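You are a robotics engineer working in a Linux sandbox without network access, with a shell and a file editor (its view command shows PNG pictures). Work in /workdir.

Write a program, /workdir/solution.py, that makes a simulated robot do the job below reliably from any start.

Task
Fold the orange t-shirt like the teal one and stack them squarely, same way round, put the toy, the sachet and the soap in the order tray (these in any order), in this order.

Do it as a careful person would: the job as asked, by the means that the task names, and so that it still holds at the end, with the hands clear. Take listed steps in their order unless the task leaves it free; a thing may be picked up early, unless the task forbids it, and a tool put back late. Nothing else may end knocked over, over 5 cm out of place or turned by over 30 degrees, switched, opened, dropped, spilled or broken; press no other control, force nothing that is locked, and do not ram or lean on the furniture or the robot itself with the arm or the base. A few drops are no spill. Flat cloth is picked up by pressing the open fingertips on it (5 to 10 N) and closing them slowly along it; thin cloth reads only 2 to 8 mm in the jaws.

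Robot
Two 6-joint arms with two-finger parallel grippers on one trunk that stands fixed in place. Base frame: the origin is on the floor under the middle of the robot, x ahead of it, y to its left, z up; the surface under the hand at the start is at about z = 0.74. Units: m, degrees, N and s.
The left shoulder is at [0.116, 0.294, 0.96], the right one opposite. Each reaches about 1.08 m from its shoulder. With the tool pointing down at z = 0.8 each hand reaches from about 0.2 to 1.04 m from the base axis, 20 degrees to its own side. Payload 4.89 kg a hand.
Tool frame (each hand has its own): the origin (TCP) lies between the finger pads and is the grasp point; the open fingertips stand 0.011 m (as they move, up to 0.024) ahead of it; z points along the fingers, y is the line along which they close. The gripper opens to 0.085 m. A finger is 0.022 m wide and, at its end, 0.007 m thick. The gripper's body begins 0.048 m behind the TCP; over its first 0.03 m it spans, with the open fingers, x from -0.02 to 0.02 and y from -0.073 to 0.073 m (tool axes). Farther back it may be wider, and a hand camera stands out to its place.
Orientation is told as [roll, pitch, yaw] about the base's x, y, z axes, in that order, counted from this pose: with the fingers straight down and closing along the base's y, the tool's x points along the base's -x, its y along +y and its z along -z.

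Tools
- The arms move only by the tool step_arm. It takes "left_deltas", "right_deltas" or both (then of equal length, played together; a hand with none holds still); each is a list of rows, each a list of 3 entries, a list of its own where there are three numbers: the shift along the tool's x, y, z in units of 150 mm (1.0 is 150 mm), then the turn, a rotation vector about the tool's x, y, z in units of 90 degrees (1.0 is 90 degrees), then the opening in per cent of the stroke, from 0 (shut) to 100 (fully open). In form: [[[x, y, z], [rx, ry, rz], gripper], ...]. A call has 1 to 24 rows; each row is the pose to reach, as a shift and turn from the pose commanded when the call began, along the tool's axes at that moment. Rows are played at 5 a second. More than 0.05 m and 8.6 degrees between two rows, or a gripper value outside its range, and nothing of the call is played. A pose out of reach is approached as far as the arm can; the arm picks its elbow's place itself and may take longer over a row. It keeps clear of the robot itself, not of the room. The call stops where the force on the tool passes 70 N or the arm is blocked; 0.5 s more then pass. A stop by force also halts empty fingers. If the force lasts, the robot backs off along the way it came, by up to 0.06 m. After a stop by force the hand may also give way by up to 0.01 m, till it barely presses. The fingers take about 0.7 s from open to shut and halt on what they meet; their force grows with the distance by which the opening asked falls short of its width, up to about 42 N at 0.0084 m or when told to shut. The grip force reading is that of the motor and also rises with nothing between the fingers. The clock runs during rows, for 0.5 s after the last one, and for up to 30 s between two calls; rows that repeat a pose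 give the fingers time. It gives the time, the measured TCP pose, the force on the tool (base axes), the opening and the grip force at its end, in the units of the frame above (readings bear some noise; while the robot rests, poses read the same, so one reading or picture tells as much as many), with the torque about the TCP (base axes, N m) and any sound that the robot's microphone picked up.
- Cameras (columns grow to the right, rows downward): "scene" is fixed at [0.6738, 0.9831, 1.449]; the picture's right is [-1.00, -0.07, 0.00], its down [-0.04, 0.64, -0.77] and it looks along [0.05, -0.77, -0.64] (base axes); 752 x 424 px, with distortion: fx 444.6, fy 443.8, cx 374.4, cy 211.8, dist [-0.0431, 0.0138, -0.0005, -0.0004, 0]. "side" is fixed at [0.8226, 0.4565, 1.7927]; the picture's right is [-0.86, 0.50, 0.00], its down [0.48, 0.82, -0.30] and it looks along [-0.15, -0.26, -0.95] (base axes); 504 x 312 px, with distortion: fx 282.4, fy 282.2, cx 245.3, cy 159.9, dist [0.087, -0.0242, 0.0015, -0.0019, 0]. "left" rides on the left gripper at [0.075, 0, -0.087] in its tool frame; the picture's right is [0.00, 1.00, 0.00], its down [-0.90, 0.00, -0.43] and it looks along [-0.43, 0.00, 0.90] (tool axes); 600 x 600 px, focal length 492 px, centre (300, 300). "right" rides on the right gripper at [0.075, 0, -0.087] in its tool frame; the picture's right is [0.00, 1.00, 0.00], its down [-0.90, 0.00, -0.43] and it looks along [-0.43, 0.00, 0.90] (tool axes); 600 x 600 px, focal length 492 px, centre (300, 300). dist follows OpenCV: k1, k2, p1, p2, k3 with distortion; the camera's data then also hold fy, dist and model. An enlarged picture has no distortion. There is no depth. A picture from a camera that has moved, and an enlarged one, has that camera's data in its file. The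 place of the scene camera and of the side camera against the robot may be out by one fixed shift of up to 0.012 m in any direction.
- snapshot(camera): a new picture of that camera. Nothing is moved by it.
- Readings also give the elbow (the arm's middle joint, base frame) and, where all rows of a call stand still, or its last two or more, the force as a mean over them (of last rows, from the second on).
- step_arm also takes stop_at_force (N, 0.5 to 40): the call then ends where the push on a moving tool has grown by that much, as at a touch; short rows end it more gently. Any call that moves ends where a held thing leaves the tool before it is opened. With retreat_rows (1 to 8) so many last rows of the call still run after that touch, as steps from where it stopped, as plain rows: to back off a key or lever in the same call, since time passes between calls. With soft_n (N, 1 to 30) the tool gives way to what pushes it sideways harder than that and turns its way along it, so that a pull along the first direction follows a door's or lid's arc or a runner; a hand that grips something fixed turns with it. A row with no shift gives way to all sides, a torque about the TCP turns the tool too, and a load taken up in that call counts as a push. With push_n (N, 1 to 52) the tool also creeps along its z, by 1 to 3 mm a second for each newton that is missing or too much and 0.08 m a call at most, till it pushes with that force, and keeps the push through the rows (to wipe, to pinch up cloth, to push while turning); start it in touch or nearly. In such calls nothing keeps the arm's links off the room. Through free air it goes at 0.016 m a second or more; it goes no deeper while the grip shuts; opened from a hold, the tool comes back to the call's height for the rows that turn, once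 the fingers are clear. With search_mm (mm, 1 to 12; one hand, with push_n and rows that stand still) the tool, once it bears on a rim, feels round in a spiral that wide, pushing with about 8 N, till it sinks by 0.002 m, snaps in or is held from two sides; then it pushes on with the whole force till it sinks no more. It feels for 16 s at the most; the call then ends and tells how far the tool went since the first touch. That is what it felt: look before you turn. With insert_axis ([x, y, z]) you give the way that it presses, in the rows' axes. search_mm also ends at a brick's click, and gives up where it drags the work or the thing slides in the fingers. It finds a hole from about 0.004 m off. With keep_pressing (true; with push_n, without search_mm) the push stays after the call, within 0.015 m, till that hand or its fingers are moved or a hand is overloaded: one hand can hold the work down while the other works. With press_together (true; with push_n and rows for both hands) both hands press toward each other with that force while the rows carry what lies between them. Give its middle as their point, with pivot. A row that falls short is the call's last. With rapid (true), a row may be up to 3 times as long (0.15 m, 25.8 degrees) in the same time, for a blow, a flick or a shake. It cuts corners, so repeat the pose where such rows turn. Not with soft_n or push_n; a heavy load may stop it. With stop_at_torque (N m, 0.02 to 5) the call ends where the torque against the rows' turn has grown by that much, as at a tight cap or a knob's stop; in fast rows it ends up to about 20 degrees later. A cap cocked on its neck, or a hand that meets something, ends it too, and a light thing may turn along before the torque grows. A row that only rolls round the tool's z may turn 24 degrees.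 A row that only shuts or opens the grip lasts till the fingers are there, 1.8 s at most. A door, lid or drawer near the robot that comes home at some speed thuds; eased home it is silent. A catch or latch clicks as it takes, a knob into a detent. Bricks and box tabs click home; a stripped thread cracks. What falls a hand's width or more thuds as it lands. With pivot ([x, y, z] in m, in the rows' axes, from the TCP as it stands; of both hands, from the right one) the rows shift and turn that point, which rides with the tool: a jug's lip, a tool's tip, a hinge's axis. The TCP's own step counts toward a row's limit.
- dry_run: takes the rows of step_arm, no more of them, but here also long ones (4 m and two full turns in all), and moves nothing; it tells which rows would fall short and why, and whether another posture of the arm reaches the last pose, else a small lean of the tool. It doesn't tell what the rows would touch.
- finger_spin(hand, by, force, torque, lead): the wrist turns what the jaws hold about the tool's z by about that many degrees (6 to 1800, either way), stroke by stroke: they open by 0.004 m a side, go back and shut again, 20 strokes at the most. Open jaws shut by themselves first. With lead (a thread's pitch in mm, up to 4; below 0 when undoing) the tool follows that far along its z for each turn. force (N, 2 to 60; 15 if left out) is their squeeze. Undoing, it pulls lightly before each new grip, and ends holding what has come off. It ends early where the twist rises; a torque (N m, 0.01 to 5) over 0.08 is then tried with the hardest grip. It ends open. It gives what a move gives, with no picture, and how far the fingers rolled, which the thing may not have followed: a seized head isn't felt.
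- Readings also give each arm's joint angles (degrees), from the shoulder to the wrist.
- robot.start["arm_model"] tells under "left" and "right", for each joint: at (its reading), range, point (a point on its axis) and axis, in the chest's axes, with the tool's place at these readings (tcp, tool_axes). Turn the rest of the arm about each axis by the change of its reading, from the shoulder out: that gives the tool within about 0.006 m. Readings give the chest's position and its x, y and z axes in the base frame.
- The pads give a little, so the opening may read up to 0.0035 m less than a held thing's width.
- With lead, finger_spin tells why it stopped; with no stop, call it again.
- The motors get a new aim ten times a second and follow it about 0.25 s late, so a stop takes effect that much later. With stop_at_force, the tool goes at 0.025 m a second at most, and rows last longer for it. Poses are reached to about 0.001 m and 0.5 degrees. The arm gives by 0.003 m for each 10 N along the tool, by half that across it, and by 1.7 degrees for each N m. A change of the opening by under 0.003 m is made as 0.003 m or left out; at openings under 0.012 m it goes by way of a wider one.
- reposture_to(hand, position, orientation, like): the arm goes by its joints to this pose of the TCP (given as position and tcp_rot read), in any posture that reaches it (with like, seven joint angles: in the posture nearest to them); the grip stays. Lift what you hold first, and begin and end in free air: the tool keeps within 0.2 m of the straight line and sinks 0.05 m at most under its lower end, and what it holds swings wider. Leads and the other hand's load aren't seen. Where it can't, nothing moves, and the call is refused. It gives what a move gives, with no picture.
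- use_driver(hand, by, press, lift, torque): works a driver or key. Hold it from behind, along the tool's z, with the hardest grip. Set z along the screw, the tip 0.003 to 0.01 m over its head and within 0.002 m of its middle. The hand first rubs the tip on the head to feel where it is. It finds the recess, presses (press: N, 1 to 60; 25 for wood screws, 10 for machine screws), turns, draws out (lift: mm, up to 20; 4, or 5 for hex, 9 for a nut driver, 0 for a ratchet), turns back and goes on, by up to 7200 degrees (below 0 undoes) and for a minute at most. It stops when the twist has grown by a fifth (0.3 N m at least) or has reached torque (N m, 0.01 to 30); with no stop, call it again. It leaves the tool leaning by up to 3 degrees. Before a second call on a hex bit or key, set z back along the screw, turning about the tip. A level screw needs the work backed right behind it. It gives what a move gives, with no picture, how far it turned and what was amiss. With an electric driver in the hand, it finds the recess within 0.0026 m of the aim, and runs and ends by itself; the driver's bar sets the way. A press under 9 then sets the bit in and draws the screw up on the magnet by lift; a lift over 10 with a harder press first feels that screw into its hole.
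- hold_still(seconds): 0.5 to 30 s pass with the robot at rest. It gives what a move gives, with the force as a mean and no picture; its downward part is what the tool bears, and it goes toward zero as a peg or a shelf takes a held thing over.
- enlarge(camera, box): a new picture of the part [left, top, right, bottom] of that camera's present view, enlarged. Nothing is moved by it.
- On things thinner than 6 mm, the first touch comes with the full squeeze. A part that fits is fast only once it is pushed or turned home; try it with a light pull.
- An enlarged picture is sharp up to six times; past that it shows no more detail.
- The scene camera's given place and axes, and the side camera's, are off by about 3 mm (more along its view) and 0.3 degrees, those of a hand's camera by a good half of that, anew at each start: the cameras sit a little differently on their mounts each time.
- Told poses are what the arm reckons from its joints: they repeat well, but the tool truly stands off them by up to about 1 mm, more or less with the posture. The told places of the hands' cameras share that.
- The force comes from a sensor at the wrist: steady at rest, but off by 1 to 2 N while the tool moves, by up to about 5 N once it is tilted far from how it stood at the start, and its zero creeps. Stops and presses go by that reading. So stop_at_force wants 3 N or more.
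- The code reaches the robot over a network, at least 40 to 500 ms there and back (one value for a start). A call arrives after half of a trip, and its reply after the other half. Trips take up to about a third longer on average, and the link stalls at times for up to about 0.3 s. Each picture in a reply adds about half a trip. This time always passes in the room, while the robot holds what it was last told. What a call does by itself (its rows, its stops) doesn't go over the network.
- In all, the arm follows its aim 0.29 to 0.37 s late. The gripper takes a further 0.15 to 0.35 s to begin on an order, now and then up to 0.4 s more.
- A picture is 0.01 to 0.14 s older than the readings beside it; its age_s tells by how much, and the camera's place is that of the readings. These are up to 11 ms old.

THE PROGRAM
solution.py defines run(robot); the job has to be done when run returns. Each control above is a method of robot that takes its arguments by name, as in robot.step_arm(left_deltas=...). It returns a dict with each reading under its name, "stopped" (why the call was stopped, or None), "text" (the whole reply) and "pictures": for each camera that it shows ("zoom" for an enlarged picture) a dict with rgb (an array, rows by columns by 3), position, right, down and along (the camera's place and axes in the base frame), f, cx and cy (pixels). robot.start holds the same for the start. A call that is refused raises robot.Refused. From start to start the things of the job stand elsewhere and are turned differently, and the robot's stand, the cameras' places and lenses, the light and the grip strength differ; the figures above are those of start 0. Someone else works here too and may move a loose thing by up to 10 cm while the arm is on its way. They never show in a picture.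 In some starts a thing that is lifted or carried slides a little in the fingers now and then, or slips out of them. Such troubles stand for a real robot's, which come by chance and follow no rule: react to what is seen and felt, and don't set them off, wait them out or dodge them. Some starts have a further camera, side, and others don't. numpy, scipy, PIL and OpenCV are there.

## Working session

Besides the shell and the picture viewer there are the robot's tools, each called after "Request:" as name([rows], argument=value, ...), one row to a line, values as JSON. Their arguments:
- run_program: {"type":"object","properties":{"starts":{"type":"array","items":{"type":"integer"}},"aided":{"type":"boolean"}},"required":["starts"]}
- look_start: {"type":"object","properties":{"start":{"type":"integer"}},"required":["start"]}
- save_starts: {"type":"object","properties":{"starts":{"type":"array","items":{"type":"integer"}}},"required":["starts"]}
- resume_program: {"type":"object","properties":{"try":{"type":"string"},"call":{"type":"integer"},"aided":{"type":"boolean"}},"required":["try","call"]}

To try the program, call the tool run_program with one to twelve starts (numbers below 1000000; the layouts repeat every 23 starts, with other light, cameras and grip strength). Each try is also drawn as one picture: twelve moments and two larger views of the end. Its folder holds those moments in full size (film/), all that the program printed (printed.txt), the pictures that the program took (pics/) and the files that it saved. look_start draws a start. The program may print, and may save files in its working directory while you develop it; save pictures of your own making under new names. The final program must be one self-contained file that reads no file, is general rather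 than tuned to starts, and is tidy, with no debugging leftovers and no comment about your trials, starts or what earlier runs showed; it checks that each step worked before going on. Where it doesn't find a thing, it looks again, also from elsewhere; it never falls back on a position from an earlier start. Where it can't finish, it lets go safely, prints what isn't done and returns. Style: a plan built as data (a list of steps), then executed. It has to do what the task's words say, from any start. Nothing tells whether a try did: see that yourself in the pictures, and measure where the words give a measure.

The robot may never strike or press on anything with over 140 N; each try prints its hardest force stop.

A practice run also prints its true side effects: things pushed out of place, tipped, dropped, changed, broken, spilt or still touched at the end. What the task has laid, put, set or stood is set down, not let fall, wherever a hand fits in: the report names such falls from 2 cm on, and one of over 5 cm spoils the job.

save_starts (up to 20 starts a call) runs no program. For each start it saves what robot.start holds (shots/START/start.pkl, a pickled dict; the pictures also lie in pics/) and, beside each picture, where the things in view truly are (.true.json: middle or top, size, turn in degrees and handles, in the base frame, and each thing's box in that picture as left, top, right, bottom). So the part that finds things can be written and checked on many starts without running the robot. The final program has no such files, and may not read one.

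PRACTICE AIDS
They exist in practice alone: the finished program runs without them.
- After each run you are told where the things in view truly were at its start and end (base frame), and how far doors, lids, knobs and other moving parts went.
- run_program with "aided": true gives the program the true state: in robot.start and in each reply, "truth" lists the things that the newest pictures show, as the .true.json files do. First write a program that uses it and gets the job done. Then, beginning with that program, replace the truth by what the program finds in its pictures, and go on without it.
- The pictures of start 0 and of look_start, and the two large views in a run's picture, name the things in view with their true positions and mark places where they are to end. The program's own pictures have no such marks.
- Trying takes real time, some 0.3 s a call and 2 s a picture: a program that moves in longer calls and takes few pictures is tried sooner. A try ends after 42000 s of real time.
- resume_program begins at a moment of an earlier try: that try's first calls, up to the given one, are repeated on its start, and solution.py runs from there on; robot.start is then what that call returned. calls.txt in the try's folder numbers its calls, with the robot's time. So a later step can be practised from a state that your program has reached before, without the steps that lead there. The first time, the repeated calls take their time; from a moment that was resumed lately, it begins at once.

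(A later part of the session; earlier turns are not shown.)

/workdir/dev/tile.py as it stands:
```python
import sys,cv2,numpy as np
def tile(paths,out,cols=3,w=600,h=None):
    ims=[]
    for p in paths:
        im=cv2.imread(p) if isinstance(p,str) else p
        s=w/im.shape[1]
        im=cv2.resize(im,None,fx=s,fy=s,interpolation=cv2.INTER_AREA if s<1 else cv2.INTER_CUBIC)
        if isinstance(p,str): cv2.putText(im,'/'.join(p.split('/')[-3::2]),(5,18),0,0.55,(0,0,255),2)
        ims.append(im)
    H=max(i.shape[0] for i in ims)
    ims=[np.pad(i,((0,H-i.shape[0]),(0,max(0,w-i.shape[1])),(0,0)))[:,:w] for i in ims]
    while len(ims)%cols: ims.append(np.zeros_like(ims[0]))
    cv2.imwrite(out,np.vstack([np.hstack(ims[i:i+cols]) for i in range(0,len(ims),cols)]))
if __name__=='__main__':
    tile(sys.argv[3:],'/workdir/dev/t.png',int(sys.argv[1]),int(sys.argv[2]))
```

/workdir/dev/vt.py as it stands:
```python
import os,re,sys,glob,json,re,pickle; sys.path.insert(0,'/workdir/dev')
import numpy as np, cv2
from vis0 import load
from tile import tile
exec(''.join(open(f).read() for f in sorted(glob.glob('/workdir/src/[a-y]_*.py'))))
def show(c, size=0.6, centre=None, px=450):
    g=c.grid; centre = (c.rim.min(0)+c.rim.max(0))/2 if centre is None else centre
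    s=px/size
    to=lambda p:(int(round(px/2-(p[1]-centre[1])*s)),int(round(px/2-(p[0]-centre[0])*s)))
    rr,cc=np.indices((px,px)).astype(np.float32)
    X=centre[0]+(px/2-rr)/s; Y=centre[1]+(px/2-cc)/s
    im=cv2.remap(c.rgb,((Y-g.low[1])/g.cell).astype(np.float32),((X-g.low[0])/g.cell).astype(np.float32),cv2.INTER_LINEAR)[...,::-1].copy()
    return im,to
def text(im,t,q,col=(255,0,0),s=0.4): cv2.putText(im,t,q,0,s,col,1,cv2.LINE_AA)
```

```bash
cd /workdir && for s in 46 47 48 49 50 51 52 53 54 55 56 57; do echo "== $s"; grep -E "^(HOLD|VARIANT|READY|TROUBLE|CHECK)" runs/014_start$s/log.txt | sed -e 's/{.*//' | cut -c1-200; done; cat dev/rd.py
```

```text
== 46
HOLD corners [[0.725, 0.121], [0.524, 0.048]] [47, -40] 
HOLD shoulders [[0.58, -0.127], [0.885, 0.028]] [-4, 72] 
HOLD drape [[0.921, 0.055], [0.543, 0.034]] [-138, -49] 
VARIANT 4.0 0.023 False
READY stray 0.005 collar [ 0.459 -0.053  0.483 -0.146] cuff [ 0.365 -0.368] hem [ 0.026 -0.269] moved [-0.014  0.016] turn 0.347
HOLD drape [[0.491, -0.01], [0.592, -0.35]] [-12, 41] 
VARIANT 9.0 0.023 True
READY stray 0.006 collar [ 0.468 -0.05   0.461 -0.164] cuff [ 0.336 -0.383] hem [ 0.04  -0.309] moved [-0.002  0.02 ] turn -0.402
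HOLD drape [[0.485, -0.021], [0.559, -0.321]] [-7, 39] 
VARIANT 4.0 0.009 True
READY stray 0.003 collar [ 0.463 -0.075  0.458 -0.183] cuff [ 0.311 -0.39 ] hem [ 0.064 -0.301] moved [-0.004  0.013] turn -1.189
== 47
HOLD corners [[0.866, 0.055], [0.683, -0.059]] [-120, -30] 
HOLD drape [[0.675, -0.062], [0.758, -0.433]] [-17, 51] 
VARIANT 9.0 0.009 True
READY stray 0.004 collar [ 0.473 -0.052  0.485 -0.158] cuff [ 0.357 -0.375] hem [ 0.003 -0.271] moved [-0.006  0.01 ] turn -1.574
HOLD drape [[0.622, -0.014], [0.718, -0.374]] [-9, 44] 
VARIANT 4.0 0.023 False
READY stray 0.005 collar [ 0.468 -0.046  0.463 -0.158] cuff [ 0.351 -0.379] hem [ 0.02  -0.276] moved [-0.011  0.008] turn -2.181
HOLD drape [[0.618, -0.021], [0.709, -0.358]] [-9, 49] 
VARIANT 9.0 0.023 True
READY stray 0.006 collar [ 0.461 -0.043  0.473 -0.152] cuff [ 0.349 -0.368] hem [ 0.018 -0.266] moved [-0.008  0.016] turn -1.522
HOLD drape [[0.635, -0.024], [0.727, -0.36]] [-10, 40] 
VARIANT 4.0 0.009 True
READY stray 0.002 collar [ 0.481 -0.053  0.473 -0.167] cuff [ 0.349 -0.38 ] hem [ 0.008 -0.261] moved [-0.017  0.001] turn -2.749
== 48
HOLD corners [[0.6, -0.005], [0.388, -0.049]] [-140, -49] 
HOLD shoulders [[0.564, -0.053], [0.884, 0.046]] [-14, 68] 
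HOLD corners [[0.446, -0.276], [0.92, -0.304]] [25, -53] 
HOLD flank [[0.565, -0.03], [0.564, -0.401]] [-26, 23] 
HOLD shoulders [[0.438, -0.207], [0.704, -0.408]] [-3, -98] 
== 49
HOLD corners [[0.886, 0.051], [0.721, -0.084]] [-110, -21] 
HOLD drape [[0.652, -0.054], [0.747, -0.435]] [-17, 54] 
VARIANT 9.0 0.023 False
READY stray 0.004 collar [ 0.477 -0.055  0.482 -0.161] cuff [ 0.362 -0.378] hem [ 0.022 -0.264] moved [-0.015  0.017] turn -0.358
HOLD drape [[0.56, -0.016], [0.672, -0.357]] [-12, 35] 
VARIANT 4.0 0.009 False
READY stray 0.005 collar [ 0.484 -0.052  0.48  -0.164] cuff [ 0.365 -0.385] hem [ 0.02  -0.292] moved [-0.017 -0.   ] turn -3.012
HOLD drape [[0.554, 0.004], [0.629, -0.347]] [-11, 42] 
VARIANT 9.0 0.009 True
READY stray 0.005 collar [ 0.479 -0.058  0.482 -0.169] cuff [ 0.353 -0.385] hem [ 0.015 -0.285] moved [-0.007  0.014] turn -0.933
HOLD drape [[0.554, -0.015], [0.649, -0.352]] [-2, 47] 
VARIANT 4.0 0.023 False
READY stray 0.007 collar [ 0.477 -0.052  0.471 -0.166] cuff [ 0.351 -0.383] hem [ 0.017 -0.27 ] moved [-0.017  0.01 ] turn -1.928
== 50
HOLD corners [[0.759, -0.038], [0.555, -0.11]] [-135, -41] 
HOLD drape [[0.575, -0.083], [0.683, -0.456]] [-21, 55] 
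VARIANT 4.0 0.023 True
READY stray 0.006 collar [ 0.478 -0.063  0.484 -0.168] cuff [ 0.356 -0.387] hem [ 0.008 -0.282] moved [-0.017  0.014] turn 0.151
HOLD drape [[0.473, -0.059], [0.578, -0.405]] [-8, 45] 
VARIANT 9.0 0.023 False
READY stray 0.003 collar [ 0.48  -0.041  0.483 -0.153] cuff [ 0.381 -0.379] hem [ 0.027 -0.296] moved [-0.013 -0.005] turn -3.876
HOLD drape [[0.489, -0.002], [0.548, -0.362]] [-17, 47] 
VARIANT 4.0 0.009 False
READY stray 0.003 collar [ 0.478 -0.065  0.482 -0.174] cuff [ 0.352 -0.387] hem [ 0.008 -0.282] moved [-0.014  0.012] turn -0.76
HOLD drape [[0.476, -0.053], [0.577, -0.398]] [-7, 46] 
VARIANT 9.0 0.009 True
READY stray 0.007 collar [ 0.48  -0.049  0.477 -0.164] cuff [ 0.361 -0.386] hem [ 0.006 -0.279] moved [-0.012  0.009] turn -1.912
== 51
HOLD corners [[0.694, -0.046], [0.481, -0.078]] [-144, -50] 
HOLD shoulders [[0.586, -0.129], [0.895, 0.011]] [-12, 73] 
HOLD drape [[0.921, 0.063], [0.539, 0.024]] [-131, -52] 
VARIANT 9.0 0.009 False
READY stray 0.004 collar [ 0.468 -0.055  0.485 -0.158] cuff [ 0.359 -0.377] hem [ 0.022 -0.283] moved [-0.011  0.015] turn -0.2
HOLD drape [[0.484, -0.009], [0.579, -0.349]] [-8, 45] 
VARIANT 4.0 0.023 True
READY stray 0.005 collar [ 0.472 -0.045  0.465 -0.157] cuff [ 0.354 -0.38 ] hem [ 0.028 -0.283] moved [-0.02   0.006] turn -2.731
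HOLD drape [[0.491, -0.01], [0.571, -0.339]] [-8, 42] 
VARIANT 9.0 0.023 False
READY stray 0.006 collar [ 0.467 -0.056  0.476 -0.16 ] cuff [ 0.346 -0.374] hem [ 0.027 -0.266] moved [-0.018  0.02 ] turn 0.564
== 52
HOLD corners [[0.782, 0.17], [0.755, -0.102]] [-96, 77] 
HOLD drape [[0.708, 0.033], [0.519, -0.278]] [-55, 3] 
VARIANT 4.0 0.009 True
READY stray 0.003 collar [ 0.479 -0.05   0.476 -0.163] cuff [ 0.366 -0.387] hem [ 0.029 -0.296] moved [-0.013 -0.004] turn -2.665
HOLD drape [[0.509, 0.011], [0.584, -0.331]] [-9, 38] 
VARIANT 9.0 0.009 False
READY stray 0.004 collar [ 0.482 -0.058  0.488 -0.168] cuff [ 0.356 -0.379] hem [ 0.023 -0.26 ] moved [-0.013  0.014] turn -1.215
HOLD drape [[0.526, -0.009], [0.638, -0.345]] [-7, 60] 
VARIANT 4.0 0.023 True
READY stray 0.004 collar [ 0.471 -0.052  0.466 -0.164] cuff [ 0.35  -0.385] hem [ 0.016 -0.267] moved [-0.013 -0.013] turn -4.685
HOLD drape [[0.514, 0.008], [0.605, -0.334]] [-11, 47] 
VARIANT 9.0 0.023 False
READY stray 0.014 collar [ 0.47  -0.054  0.48  -0.167] cuff [ 0.363 -0.382] hem [ 0.029 -0.229] moved [-0.012  0.02 ] turn 0.38
== 53
HOLD corners [[0.654, -0.019], [0.489, -0.158]] [-112, -21] 
HOLD drape [[0.576, -0.042], [0.661, -0.418]] [-22, 55] 
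VARIANT 9.0 0.023 True
READY stray 0.007 collar [ 0.477 -0.06   0.488 -0.165] cuff [ 0.362 -0.384] hem [ 0.023 -0.284] moved [-0.016  0.011] turn -0.384
HOLD drape [[0.475, -0.01], [0.574, -0.352]] [-12, 44] 
VARIANT 4.0 0.009 True
READY stray 0.005 collar [ 0.486 -0.057  0.48  -0.169] cuff [ 0.362 -0.389] hem [ 0.027 -0.298] moved [-0.015  0.001] turn -2.593
HOLD drape [[0.475, 0.006], [0.55, -0.335]] [-16, 42] 
VARIANT 9.0 0.009 False
READY stray 0.003 collar [ 0.467 -0.059  0.471 -0.171] cuff [ 0.331 -0.381] hem [ 0.005 -0.271] moved [-0.003  0.014] turn -0.735
HOLD drape [[0.483, -0.027], [0.59, -0.355]] [-6, 53] 
VARIANT 4.0 0.023 True
READY stray 0.006 collar [ 0.471 -0.054  0.465 -0.167] cuff [ 0.342 -0.386] hem [ 0.018 -0.275] moved [-0.019  0.001] turn -3.099
== 54
HOLD corners [[0.741, 0.084], [0.557, -0.026]] [-123, -29] 
HOLD shoulders [[0.577, -0.056], [0.887, 0.044]] [-14, 80] 
HOLD drape [[0.916, 0.052], [0.546, 0.039]] [-133, -80] 
VARIANT 4.0 0.023 False
READY stray 0.011 collar [ 0.447 -0.047  0.463 -0.142] cuff [ 0.332 -0.357] hem [ 0.038 -0.28 ] moved [-0.031  0.013] turn 0.347
HOLD drape [[0.5, -0.062], [0.578, -0.356]] [-2, 37] 
VARIANT 9.0 0.023 True
READY stray 0.003 collar [ 0.473 -0.049  0.468 -0.162] cuff [ 0.347 -0.38 ] hem [ 0.03  -0.277] moved [-0.013  0.005] turn -2.522
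HOLD shoulders [[0.487, -0.008], [0.823, 0.103]] [-14, 83] 
== 55
HOLD corners [[0.802, 0.055], [0.618, -0.056]] [-119, -30] 
HOLD drape [[0.571, -0.048], [0.685, -0.425]] [-21, 58] 
VARIANT 9.0 0.009 True
READY stray 0.005 collar [ 0.484 -0.058  0.492 -0.162] cuff [ 0.363 -0.382] hem [ 0.019 -0.279] moved [-0.009  0.003] turn -1.727
HOLD drape [[0.479, 0.006], [0.571, -0.341]] [-8, 48] 
VARIANT 4.0 0.023 False
READY stray 0.005 collar [ 0.474 -0.058  0.463 -0.168] cuff [ 0.339 -0.38 ] hem [ 0.025 -0.282] moved [-0.017 -0.   ] turn -3.368
HOLD drape [[0.487, -0.013], [0.567, -0.336]] [-11, 45] 
VARIANT 9.0 0.023 True
READY stray 0.008 collar [ 0.461 -0.04   0.474 -0.147] cuff [ 0.358 -0.37 ] hem [ 0.022 -0.278] moved [-0.006  0.011] turn -2.331
HOLD drape [[0.503, 0.009], [0.579, -0.331]] [-13, 39] 
VARIANT 4.0 0.009 True
READY stray 0.005 collar [ 0.469 -0.056  0.469 -0.167] cuff [ 0.352 -0.389] hem [ 0.019 -0.294] moved [-0.009 -0.004] turn -3.029
== 56
HOLD corners [[0.862, 0.065], [0.656, 0.006]] [43, -43] 
HOLD drape [[0.61, -0.052], [0.746, -0.413]] [-18, 79] 
VARIANT 4.0 0.009 False
READY stray 0.006 collar [ 0.468 -0.07   0.471 -0.177] cuff [ 0.347 -0.388] hem [ 0.004 -0.288] moved [-0.006  0.   ] turn -2.156
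HOLD drape [[0.51, -0.004], [0.595, -0.35]] [-17, 41] 
VARIANT 9.0 0.009 True
READY stray 0.006 collar [ 0.487 -0.048  0.485 -0.159] cuff [ 0.377 -0.383] hem [ 0.024 -0.292] moved [-0.013 -0.002] turn -3.132
HOLD drape [[0.521, 0.025], [0.594, -0.334]] [-14, 48] 
VARIANT 4.0 0.023 False
READY stray 0.005 collar [ 0.464 -0.064  0.467 -0.173] cuff [ 0.341 -0.386] hem [ 0.017 -0.285] moved [-0.01   0.016] turn -0.756
HOLD drape [[0.519, -0.024], [0.616, -0.35]] [-6, 45] 
VARIANT 9.0 0.023 True
READY stray 0.009 collar [ 0.475 -0.055  0.473 -0.167] cuff [ 0.353 -0.385] hem [ 0.031 -0.287] moved [-0.016  0.001] turn -3.355
== 57
HOLD corners [[0.804, 0.081], [0.594, 0.038]] [39, -48] 
HOLD corners [[0.598, -0.151], [0.873, -0.397]] [-3, -62] 
HOLD shoulders [[0.685, -0.018], [0.609, -0.352]] [-28, 58] 
HOLD flank [[0.569, -0.316], [0.929, -0.318]] [74, 118] 
HOLD corners [[0.567, 0.056], [0.487, -0.201]] [-54, -78] 
# rd.py RUN TAG cols px n starts... : the top views that go with log lines of a tag (first n per start)
exec(open('/workdir/dev/vt.py').read())
run,tag=sys.argv[1:3]; cols,px=map(int,sys.argv[3:5]); sel=eval('slice('+sys.argv[5]+')'); ims=[]
G=Grid((0.1,-0.8),(1.3,0.8),0.001)
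size=float(os.environ.get('SIZE',0.56))
for s in sys.argv[6:]:
    d=f'/workdir/runs/{run}_start{s}'; L=open(d+'/log.txt').read().split('\n')
    cnt={'left':0,'right':0,'scene':0}; want=[]
    for l in L:
        m=re.match(r'\[\d+\] snapshot (\w+)',l)
        if m: cnt[m.group(1)]+=1
        if re.match(tag,l):
            cam='left' if l.startswith('STACKED') else 'right'
            want.append((cam,cnt[cam],0.795 if cam=='left' else 0.746,l.split()[0][:3]+(l.split()[1][:2] if l.startswith('HOLD') else '')))
    for cam,n,z,t in want[sel]:
        f=sorted(glob.glob(d+f'/pics/*_{cam}.png'))[n]
        c=Cloth(load(f),G,z); im,to=show(c,size,px=px); im=np.clip(im*(215/np.percentile(im[...,2],85)),0,255).astype(np.uint8)
        text(im,f'{s}:{f.split("/")[-1][:3]} {t}',(4,14),(0,0,255),0.5)
        for x in np.arange(0.2,1.3,0.1):
            for y in np.arange(-0.8,0.8,0.1): cv2.drawMarker(im,to((x,y)),(255,0,0),cv2.MARKER_CROSS,4,1)
        ims.append(im)
tile(ims,'/workdir/dev/t.png',cols,px)
```

```bash
cd /workdir && cat dev/vt.py | head -40; python3 dev/rd.py 014 READY 5 400 None 46 47 49 50 51 && cp dev/t.png dev/t1.png && python3 dev/rd.py 014 READY 5 400 None 52 53 54 55 56
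```

```text
import os,re,sys,glob,json,re,pickle; sys.path.insert(0,'/workdir/dev')
import numpy as np, cv2
from vis0 import load
from tile import tile
exec(''.join(open(f).read() for f in sorted(glob.glob('/workdir/src/[a-y]_*.py'))))
def show(c, size=0.6, centre=None, px=450):
    g=c.grid; centre = (c.rim.min(0)+c.rim.max(0))/2 if centre is None else centre
    s=px/size
    to=lambda p:(int(round(px/2-(p[1]-centre[1])*s)),int(round(px/2-(p[0]-centre[0])*s)))
    rr,cc=np.indices((px,px)).astype(np.float32)
    X=centre[0]+(px/2-rr)/s; Y=centre[1]+(px/2-cc)/s
    im=cv2.remap(c.rgb,((Y-g.low[1])/g.cell).astype(np.float32),((X-g.low[0])/g.cell).astype(np.float32),cv2.INTER_LINEAR)[...,::-1].copy()
    return im,to
def text(im,t,q,col=(255,0,0),s=0.4): cv2.putText(im,t,q,0,s,col,1,cv2.LINE_AA)
```

View /workdir/dev/t1.png

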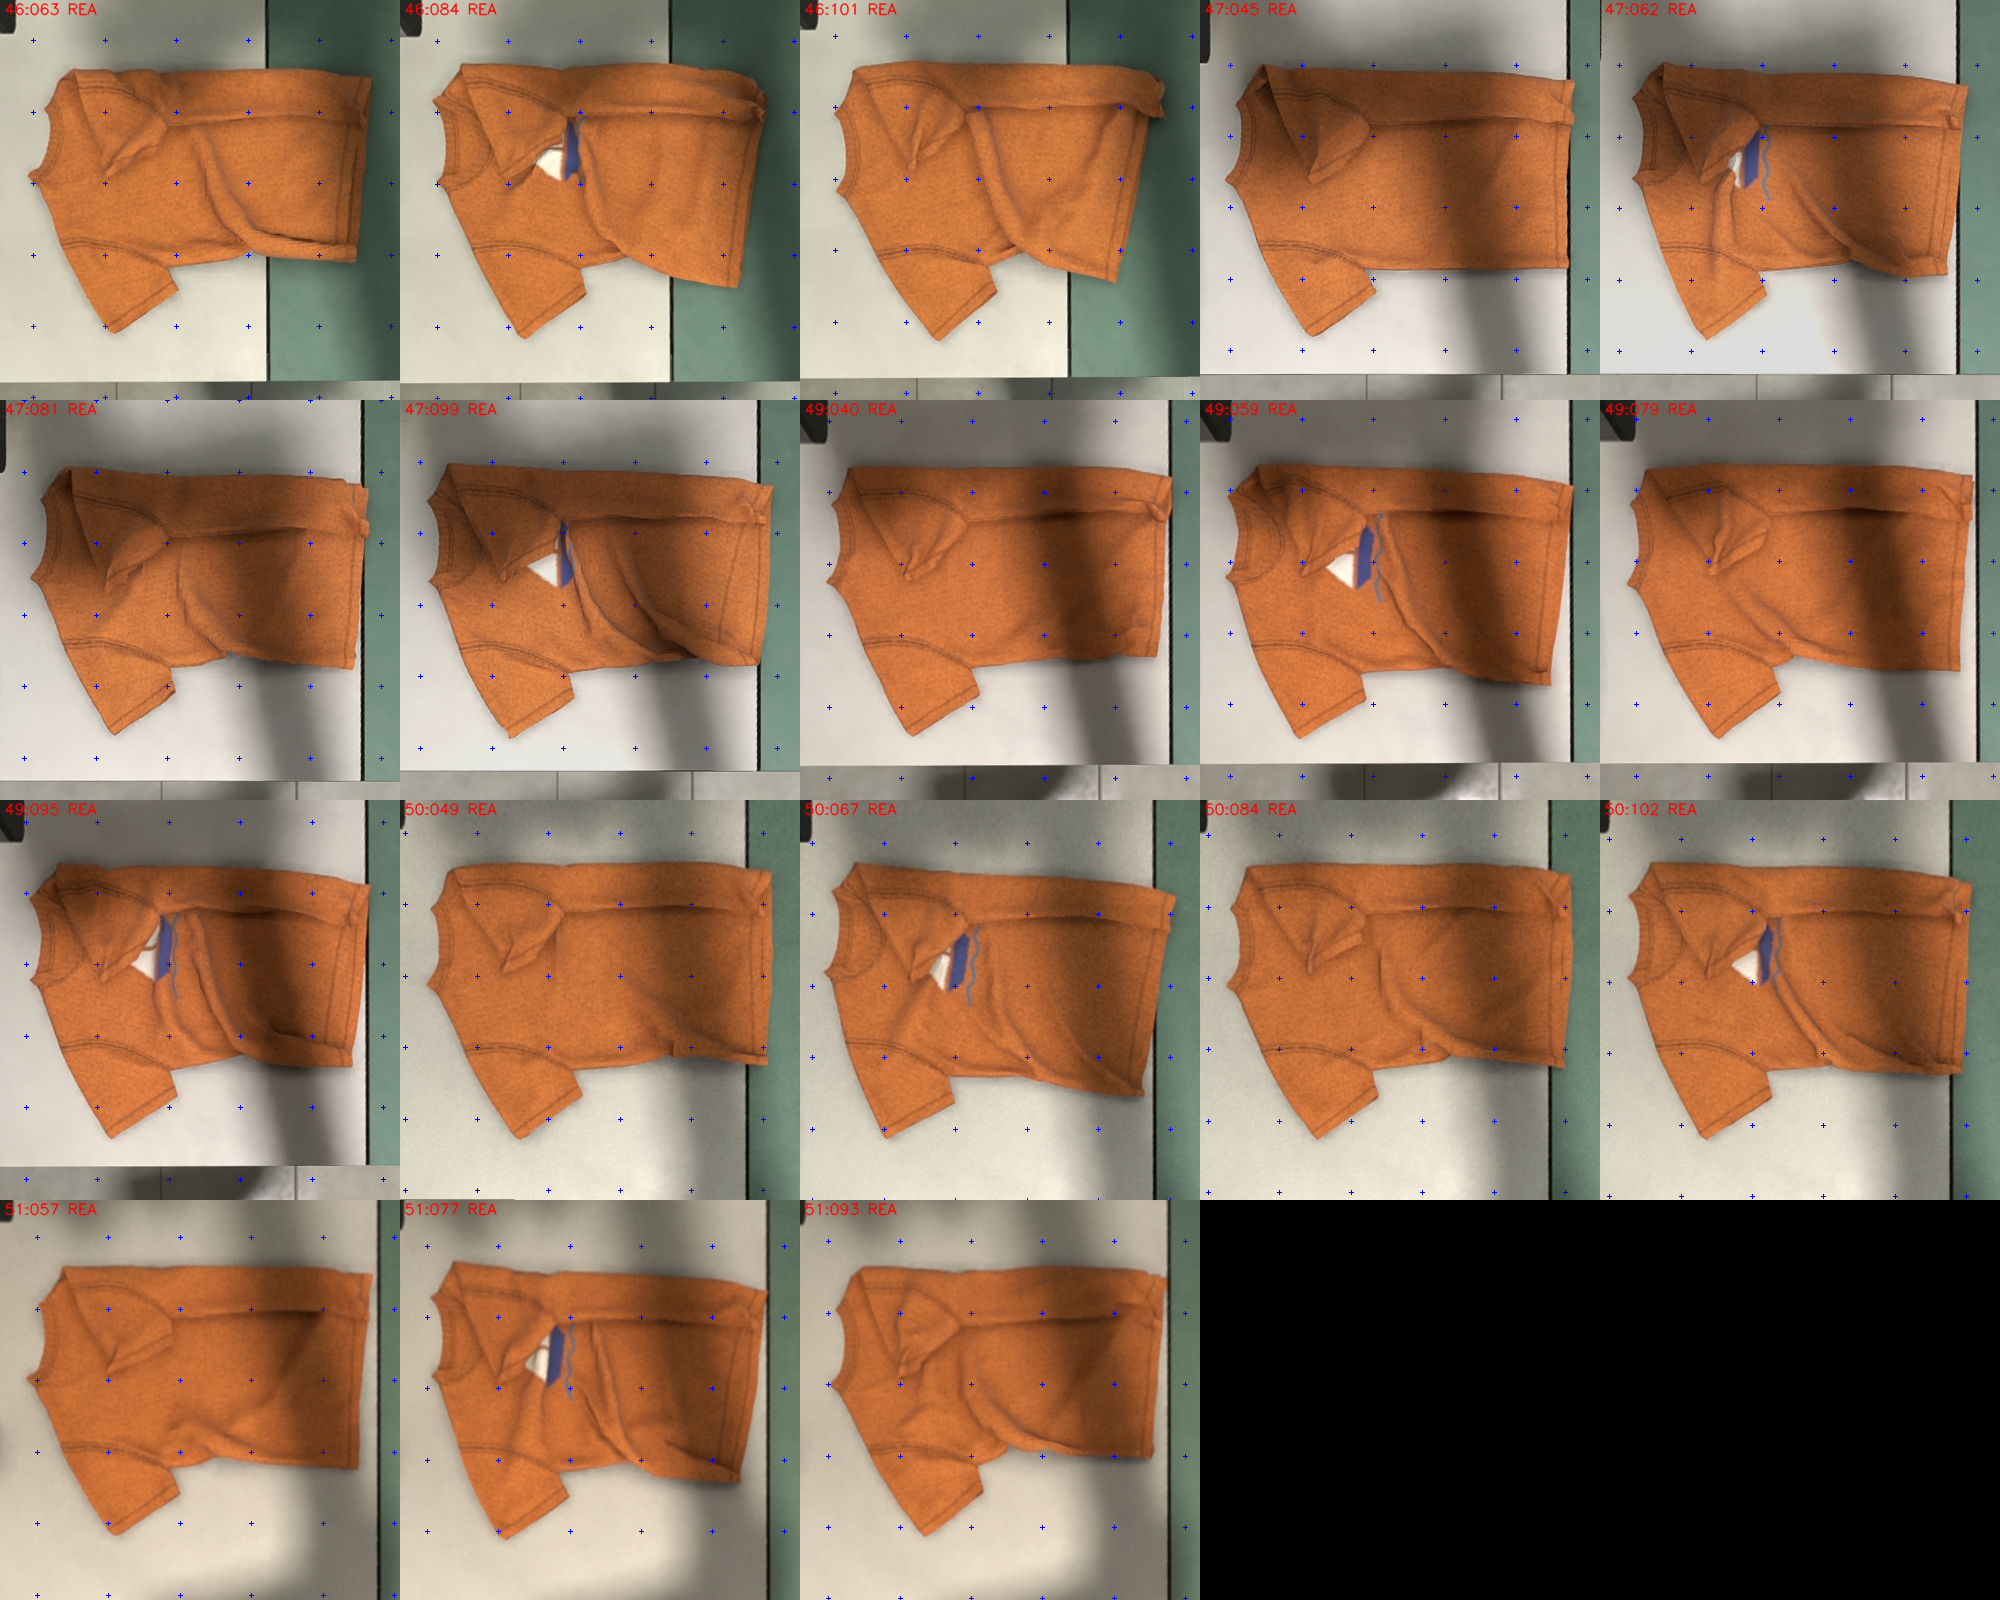

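View /workdir/dev/t.png

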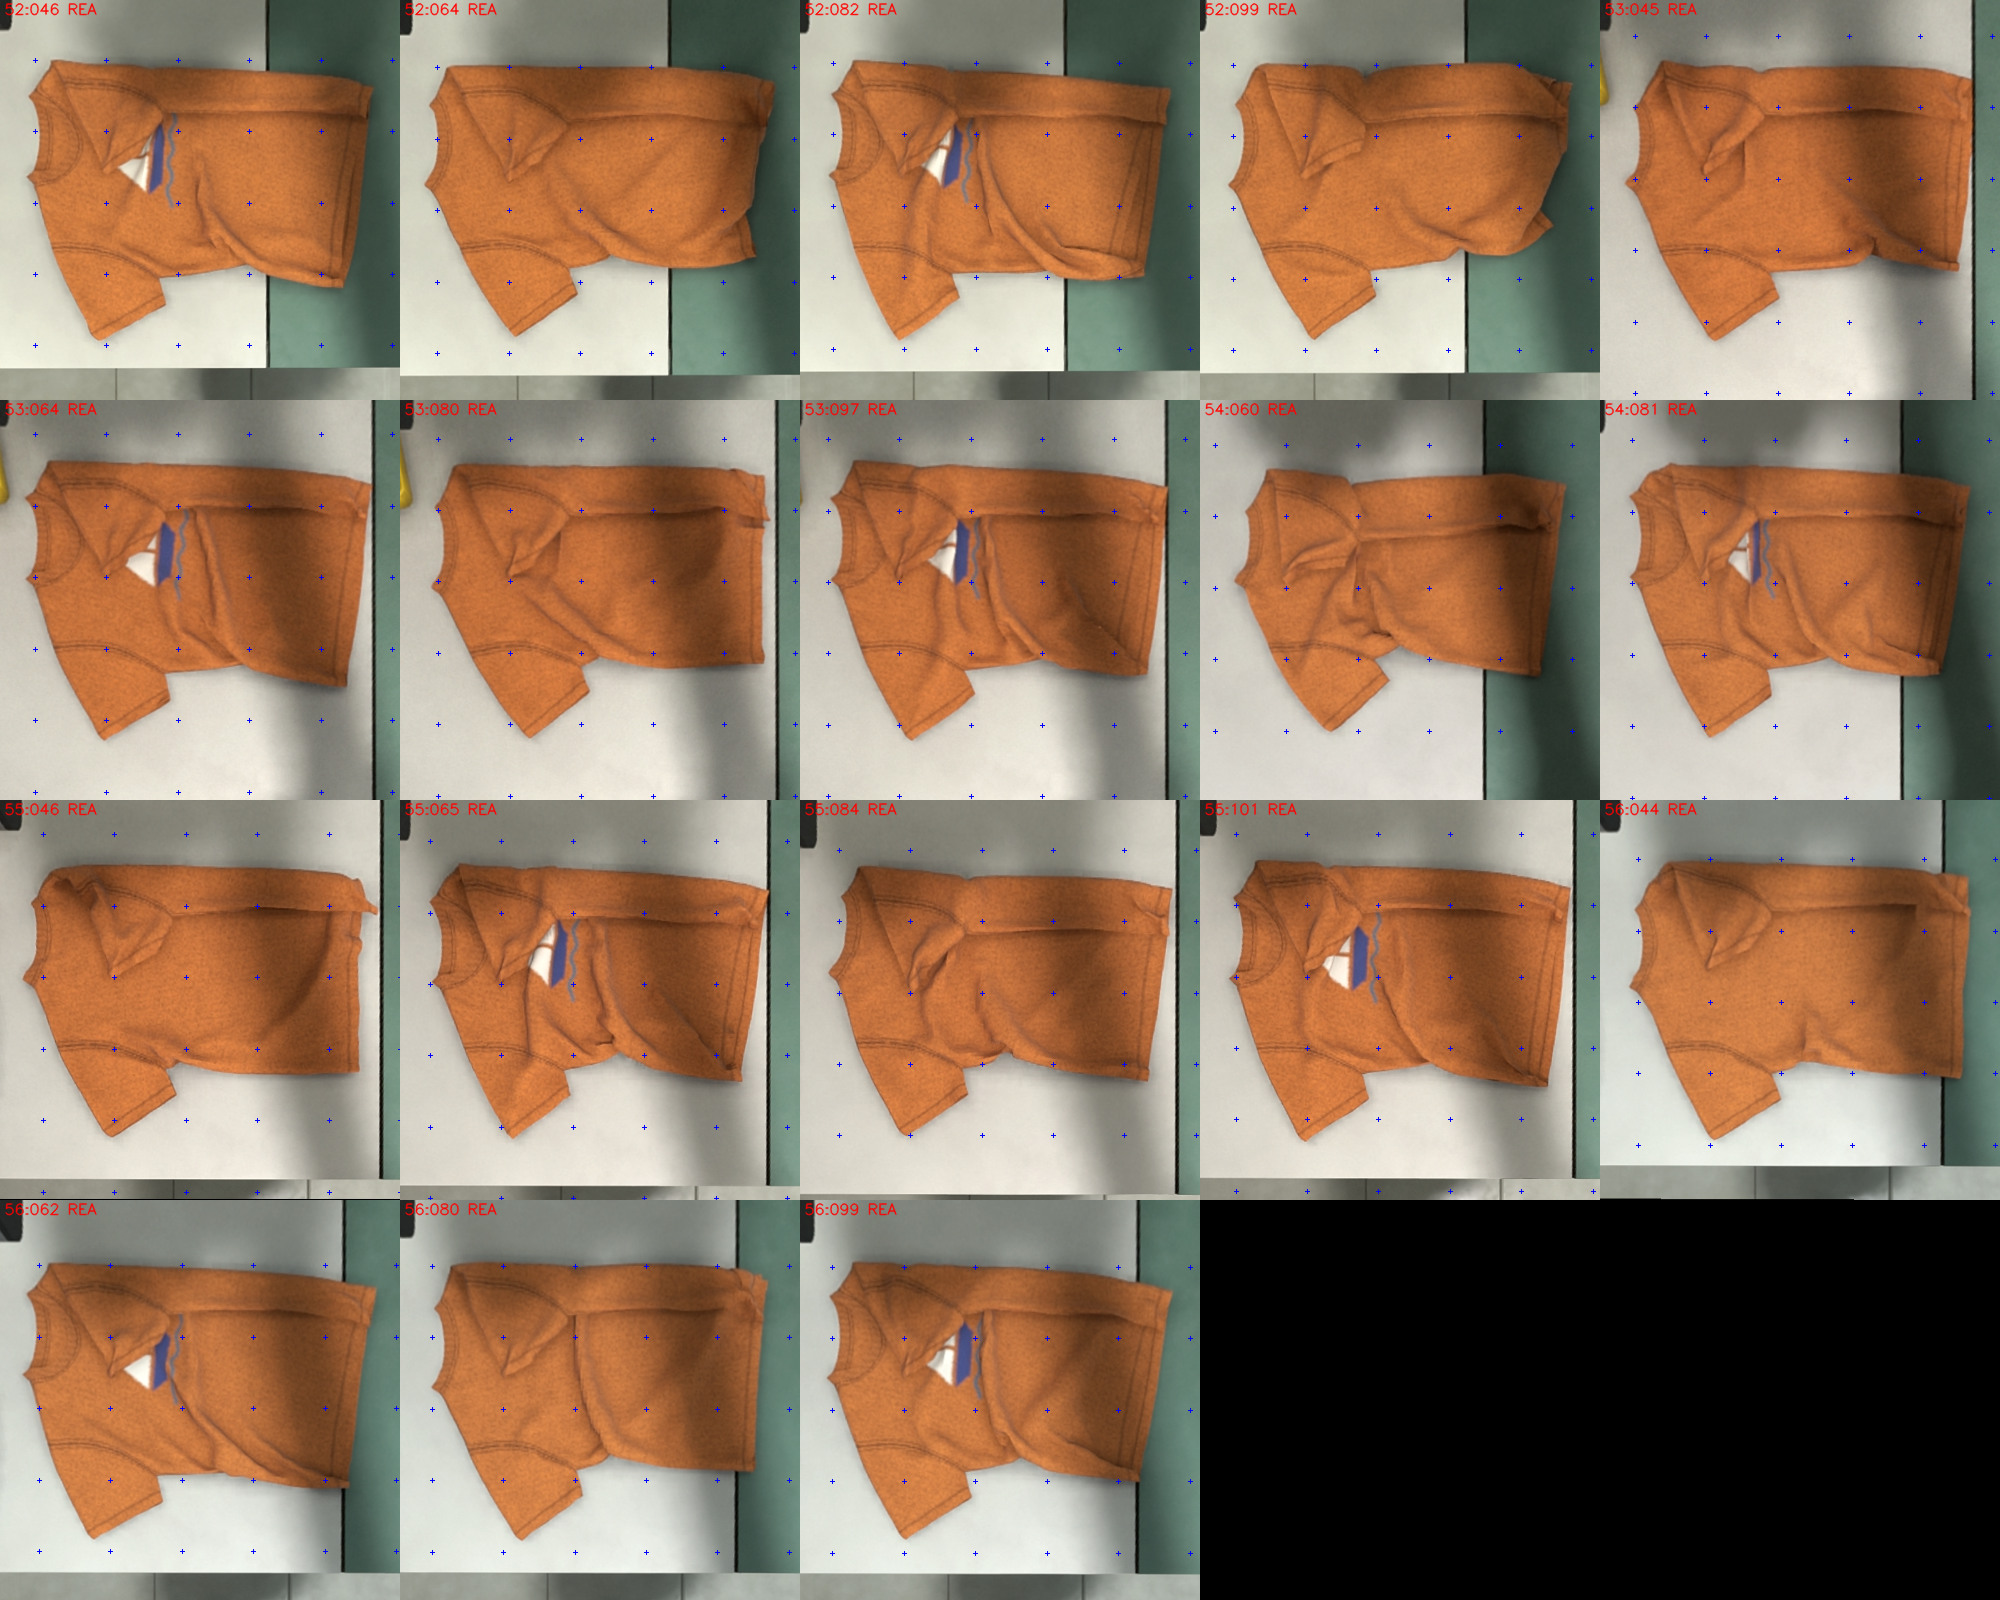

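```bash
cd /workdir && cat dev/seq.py; python3 dev/seq.py 014 5 400 None 48 57 54; grep -E "^(tips|HOLD)" runs/014_start48/log.txt runs/014_start57/log.txt runs/014_start54/log.txt | cut -c1-420
```

```text
# seq.py RUN cols px slice starts... : each round's view with tips and the chosen hold
exec(open('/workdir/dev/vt.py').read())
run=sys.argv[1]; cols,px=map(int,sys.argv[2:4]); sel=eval('slice('+sys.argv[4]+')'); ims=[]
for s in sys.argv[5:]:
    d=f'/workdir/runs/{run}_start{s}'; cnt=0; want=[]
    for l in open(d+'/log.txt'):
        if re.match(r'\[\d+\] snapshot right',l): cnt+=1
        if l.startswith('HOLD'): want.append((cnt,l.split()[1],eval(re.search(r'\[\[.*?\]\]',l).group(0))))
    for n,kind,P in want[sel]:
        f=sorted(glob.glob(d+'/pics/*_right.png'))[n]
        c=Cloth(load(f),WORK,0.743); im,to=show(c,0.62,px=px); im=np.clip(im*(215/np.percentile(im[...,2],85)),0,255).astype(np.uint8)
        text(im,f'{s}:{f.split("/")[-1][:3]} {kind} {c.area:.3f}',(4,14),(0,0,255),0.45)
        for t in c.tips(): cv2.circle(im,to(t.point),2,(255,0,0),-1)
        for p,k in zip(P,'LR'): cv2.circle(im,to(p),7,(0,160,0),1); text(im,k,(to(p)[0]+7,to(p)[1]),(0,120,0))
        ims.append(im)
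tile(ims,'/workdir/dev/t.png',cols,px)
runs/014_start48/log.txt:tips [([0.357, -0.134], 117, 0.07), ([0.6, -0.005], 67, 0.77), ([0.496, 0.048], 119, 0.22), ([0.447, 0.033], 105, 0.6), ([0.388, -0.049], 108, 0.52)]
runs/014_start48/log.txt:HOLD corners [[0.6, -0.005], [0.388, -0.049]] [-140, -49] {'left': 49.85430375727162, 'right': 138.6255549767405}
runs/014_start48/log.txt:tips [([0.548, -0.318], 108, 0.15), ([0.869, -0.411], 127, 0.18), ([0.893, -0.386], 120, 0.3), ([0.884, 0.046], 62, 0.37), ([0.794, 0.051], 128, 0.14), ([0.564, -0.053], 102, 0.74), ([0.613, -0.146], 103, 0.78)]
runs/014_start48/log.txt:HOLD shoulders [[0.564, -0.053], [0.884, 0.046]] [-14, 68] {'left': -75.93329456411533, 'right': -158.11532349182306}
runs/014_start48/log.txt:tips [([0.446, -0.276], 111, 0.47), ([0.92, -0.304], 63, 0.91), ([0.936, -0.221], 129, 0.05), ([0.919, 0.025], 66, 0.76), ([0.823, 0.005], 105, 0.69)]
runs/014_start48/log.txt:HOLD corners [[0.446, -0.276], [0.92, -0.304]] [25, -53] {'left': -115.35495722149949, 'right': -36.58721518689259}
runs/014_start48/log.txt:tips [([0.564, -0.401], 99, 0.47), ([0.81, -0.446], 133, 0.03), ([0.894, -0.442], 87, 0.78), ([0.889, 0.071], 71, 0.74), ([0.565, -0.03], 98, 0.49), ([0.597, -0.3], 108, 0.55)]
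runs/014_start48/log.txt:HOLD flank [[0.565, -0.03], [0.564, -0.401]] [-26, 23] {'left': 0.09891537941888373, 'right': 0.09891537941888373}
runs/014_start48/log.txt:tips [([0.604, -0.387], 111, 0.42), ([0.704, -0.408], 118, 0.31), ([0.898, 0.027], 127, 0.13), ([0.602, 0.09], 78, 0.85), ([0.511, -0.137], 99, 0.72), ([0.438, -0.207], 100, 0.79)]
runs/014_start48/log.txt:HOLD shoulders [[0.438, -0.207], [0.704, -0.408]] [-3, -98] {'left': -87.10799510374207, 'right': 8.318331483007057}
runs/014_start57/log.txt:tips [([0.564, -0.049], 124, 0.04), ([0.804, 0.081], 70, 0.82), ([0.702, 0.133], 120, 0.2), ([0.651, 0.118], 107, 0.57), ([0.594, 0.038], 104, 0.6)]
runs/014_start57/log.txt:HOLD corners [[0.804, 0.081], [0.594, 0.038]] [39, -48] {'left': 51.24663408951963, 'right': 138.1542363262206}
runs/014_start57/log.txt:tips [([0.661, -0.232], 100, 0.74), ([0.873, -0.397], 104, 0.74), ([0.901, 0.011], 63, 0.79), ([0.795, -0.004], 114, 0.17), ([0.598, -0.151], 102, 0.78)]
runs/014_start57/log.txt:HOLD corners [[0.598, -0.151], [0.873, -0.397]] [-3, -62] {'left': -86.94399943455014, 'right': -28.024056767806428}
runs/014_start57/log.txt:tips [([0.609, -0.352], 95, 0.81), ([0.717, -0.343], 99, 0.55), ([0.852, -0.402], 100, 0.73), ([0.876, 0.101], 49, 0.74), ([0.685, -0.018], 132, 0.06), ([0.621, -0.106], 129, 0.1)]
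runs/014_start57/log.txt:HOLD shoulders [[0.685, -0.018], [0.609, -0.352]] [-28, 58] {'left': -61.51269638581198, 'right': 32.391834475785515}
runs/014_start57/log.txt:tips [([0.569, -0.316], 97, 0.6), ([0.829, -0.286], 108, 0.36), ([0.929, -0.318], 87, 0.82), ([0.96, -0.075], 117, 0.37), ([0.953, 0.031], 114, 0.09), ([0.468, 0.008], 94, 0.9)]
runs/014_start57/log.txt:HOLD flank [[0.569, -0.316], [0.929, -0.318]] [74, 118] {'left': -89.50880901786013, 'right': -89.50880901786013}
runs/014_start57/log.txt:tips [([0.6, -0.402], 100, 0.81), ([0.704, -0.412], 125, 0.24), ([0.898, -0.377], 120, 0.22), ([0.567, 0.056], 85, 0.85), ([0.487, -0.201], 101, 0.79)]
runs/014_start57/log.txt:HOLD corners [[0.567, 0.056], [0.487, -0.201]] [-54, -78] {'left': -35.82294284499011, 'right': 167.85142000170202}
runs/014_start54/log.txt:tips [([0.556, -0.118], 122, 0.1), ([0.741, 0.084], 67, 0.85), ([0.629, 0.099], 121, 0.23), ([0.586, 0.07], 104, 0.68), ([0.557, -0.026], 102, 0.63)]
runs/014_start54/log.txt:HOLD corners [[0.741, 0.084], [0.557, -0.026]] [-123, -29] {'left': 32.95962002878542, 'right': 119.32088618017144}
runs/014_start54/log.txt:tips [([0.889, -0.393], 96, 0.66), ([0.887, 0.044], 40, 0.86), ([0.577, -0.056], 101, 0.76), ([0.624, -0.149], 99, 0.86), ([0.552, -0.315], 90, 0.77)]
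runs/014_start54/log.txt:HOLD shoulders [[0.577, -0.056], [0.887, 0.044]] [-14, 80] {'left': -75.75206029638466, 'right': -169.50417431254903}
runs/014_start54/log.txt:tips [([0.45, -0.285], 94, 0.72), ([0.922, -0.302], 56, 0.4), ([0.946, -0.186], 111, 0.35), ([0.916, 0.052], 76, 0.75), ([0.822, 0.028], 110, 0.59), ([0.546, 0.039], 123, 0.3)]
runs/014_start54/log.txt:HOLD drape [[0.916, 0.052], [0.546, 0.039]] [-133, -80] {'left': 95.9828697890784, 'right': 95.9828697890784}
runs/014_start54/log.txt:tips [([0.572, -0.142], 97, 0.84), ([0.578, -0.356], 84, 0.73), ([0.846, -0.389], 97, 0.84), ([0.867, 0.025], 101, 0.62), ([0.712, 0.072], 92, 0.89), ([0.5, -0.062], 106, 0.66)]
runs/014_start54/log.txt:HOLD drape [[0.5, -0.062], [0.578, -0.356]] [-2, 37] {'left': -6.481663481689353, 'right': -6.481663481689353}
runs/014_start54/log.txt:tips [([0.544, -0.093], 120, 0.36), ([0.576, -0.331], 113, 0.08), ([0.836, -0.371], 90, 0.68), ([0.823, 0.103], 107, 0.68), ([0.71, 0.103], 114, 0.46), ([0.487, -0.008], 93, 0.91)]
runs/014_start54/log.txt:HOLD shoulders [[0.487, -0.008], [0.823, 0.103]] [-14, 83] {'left': -75.53921353066289, 'right': -172.88076592869587}
```

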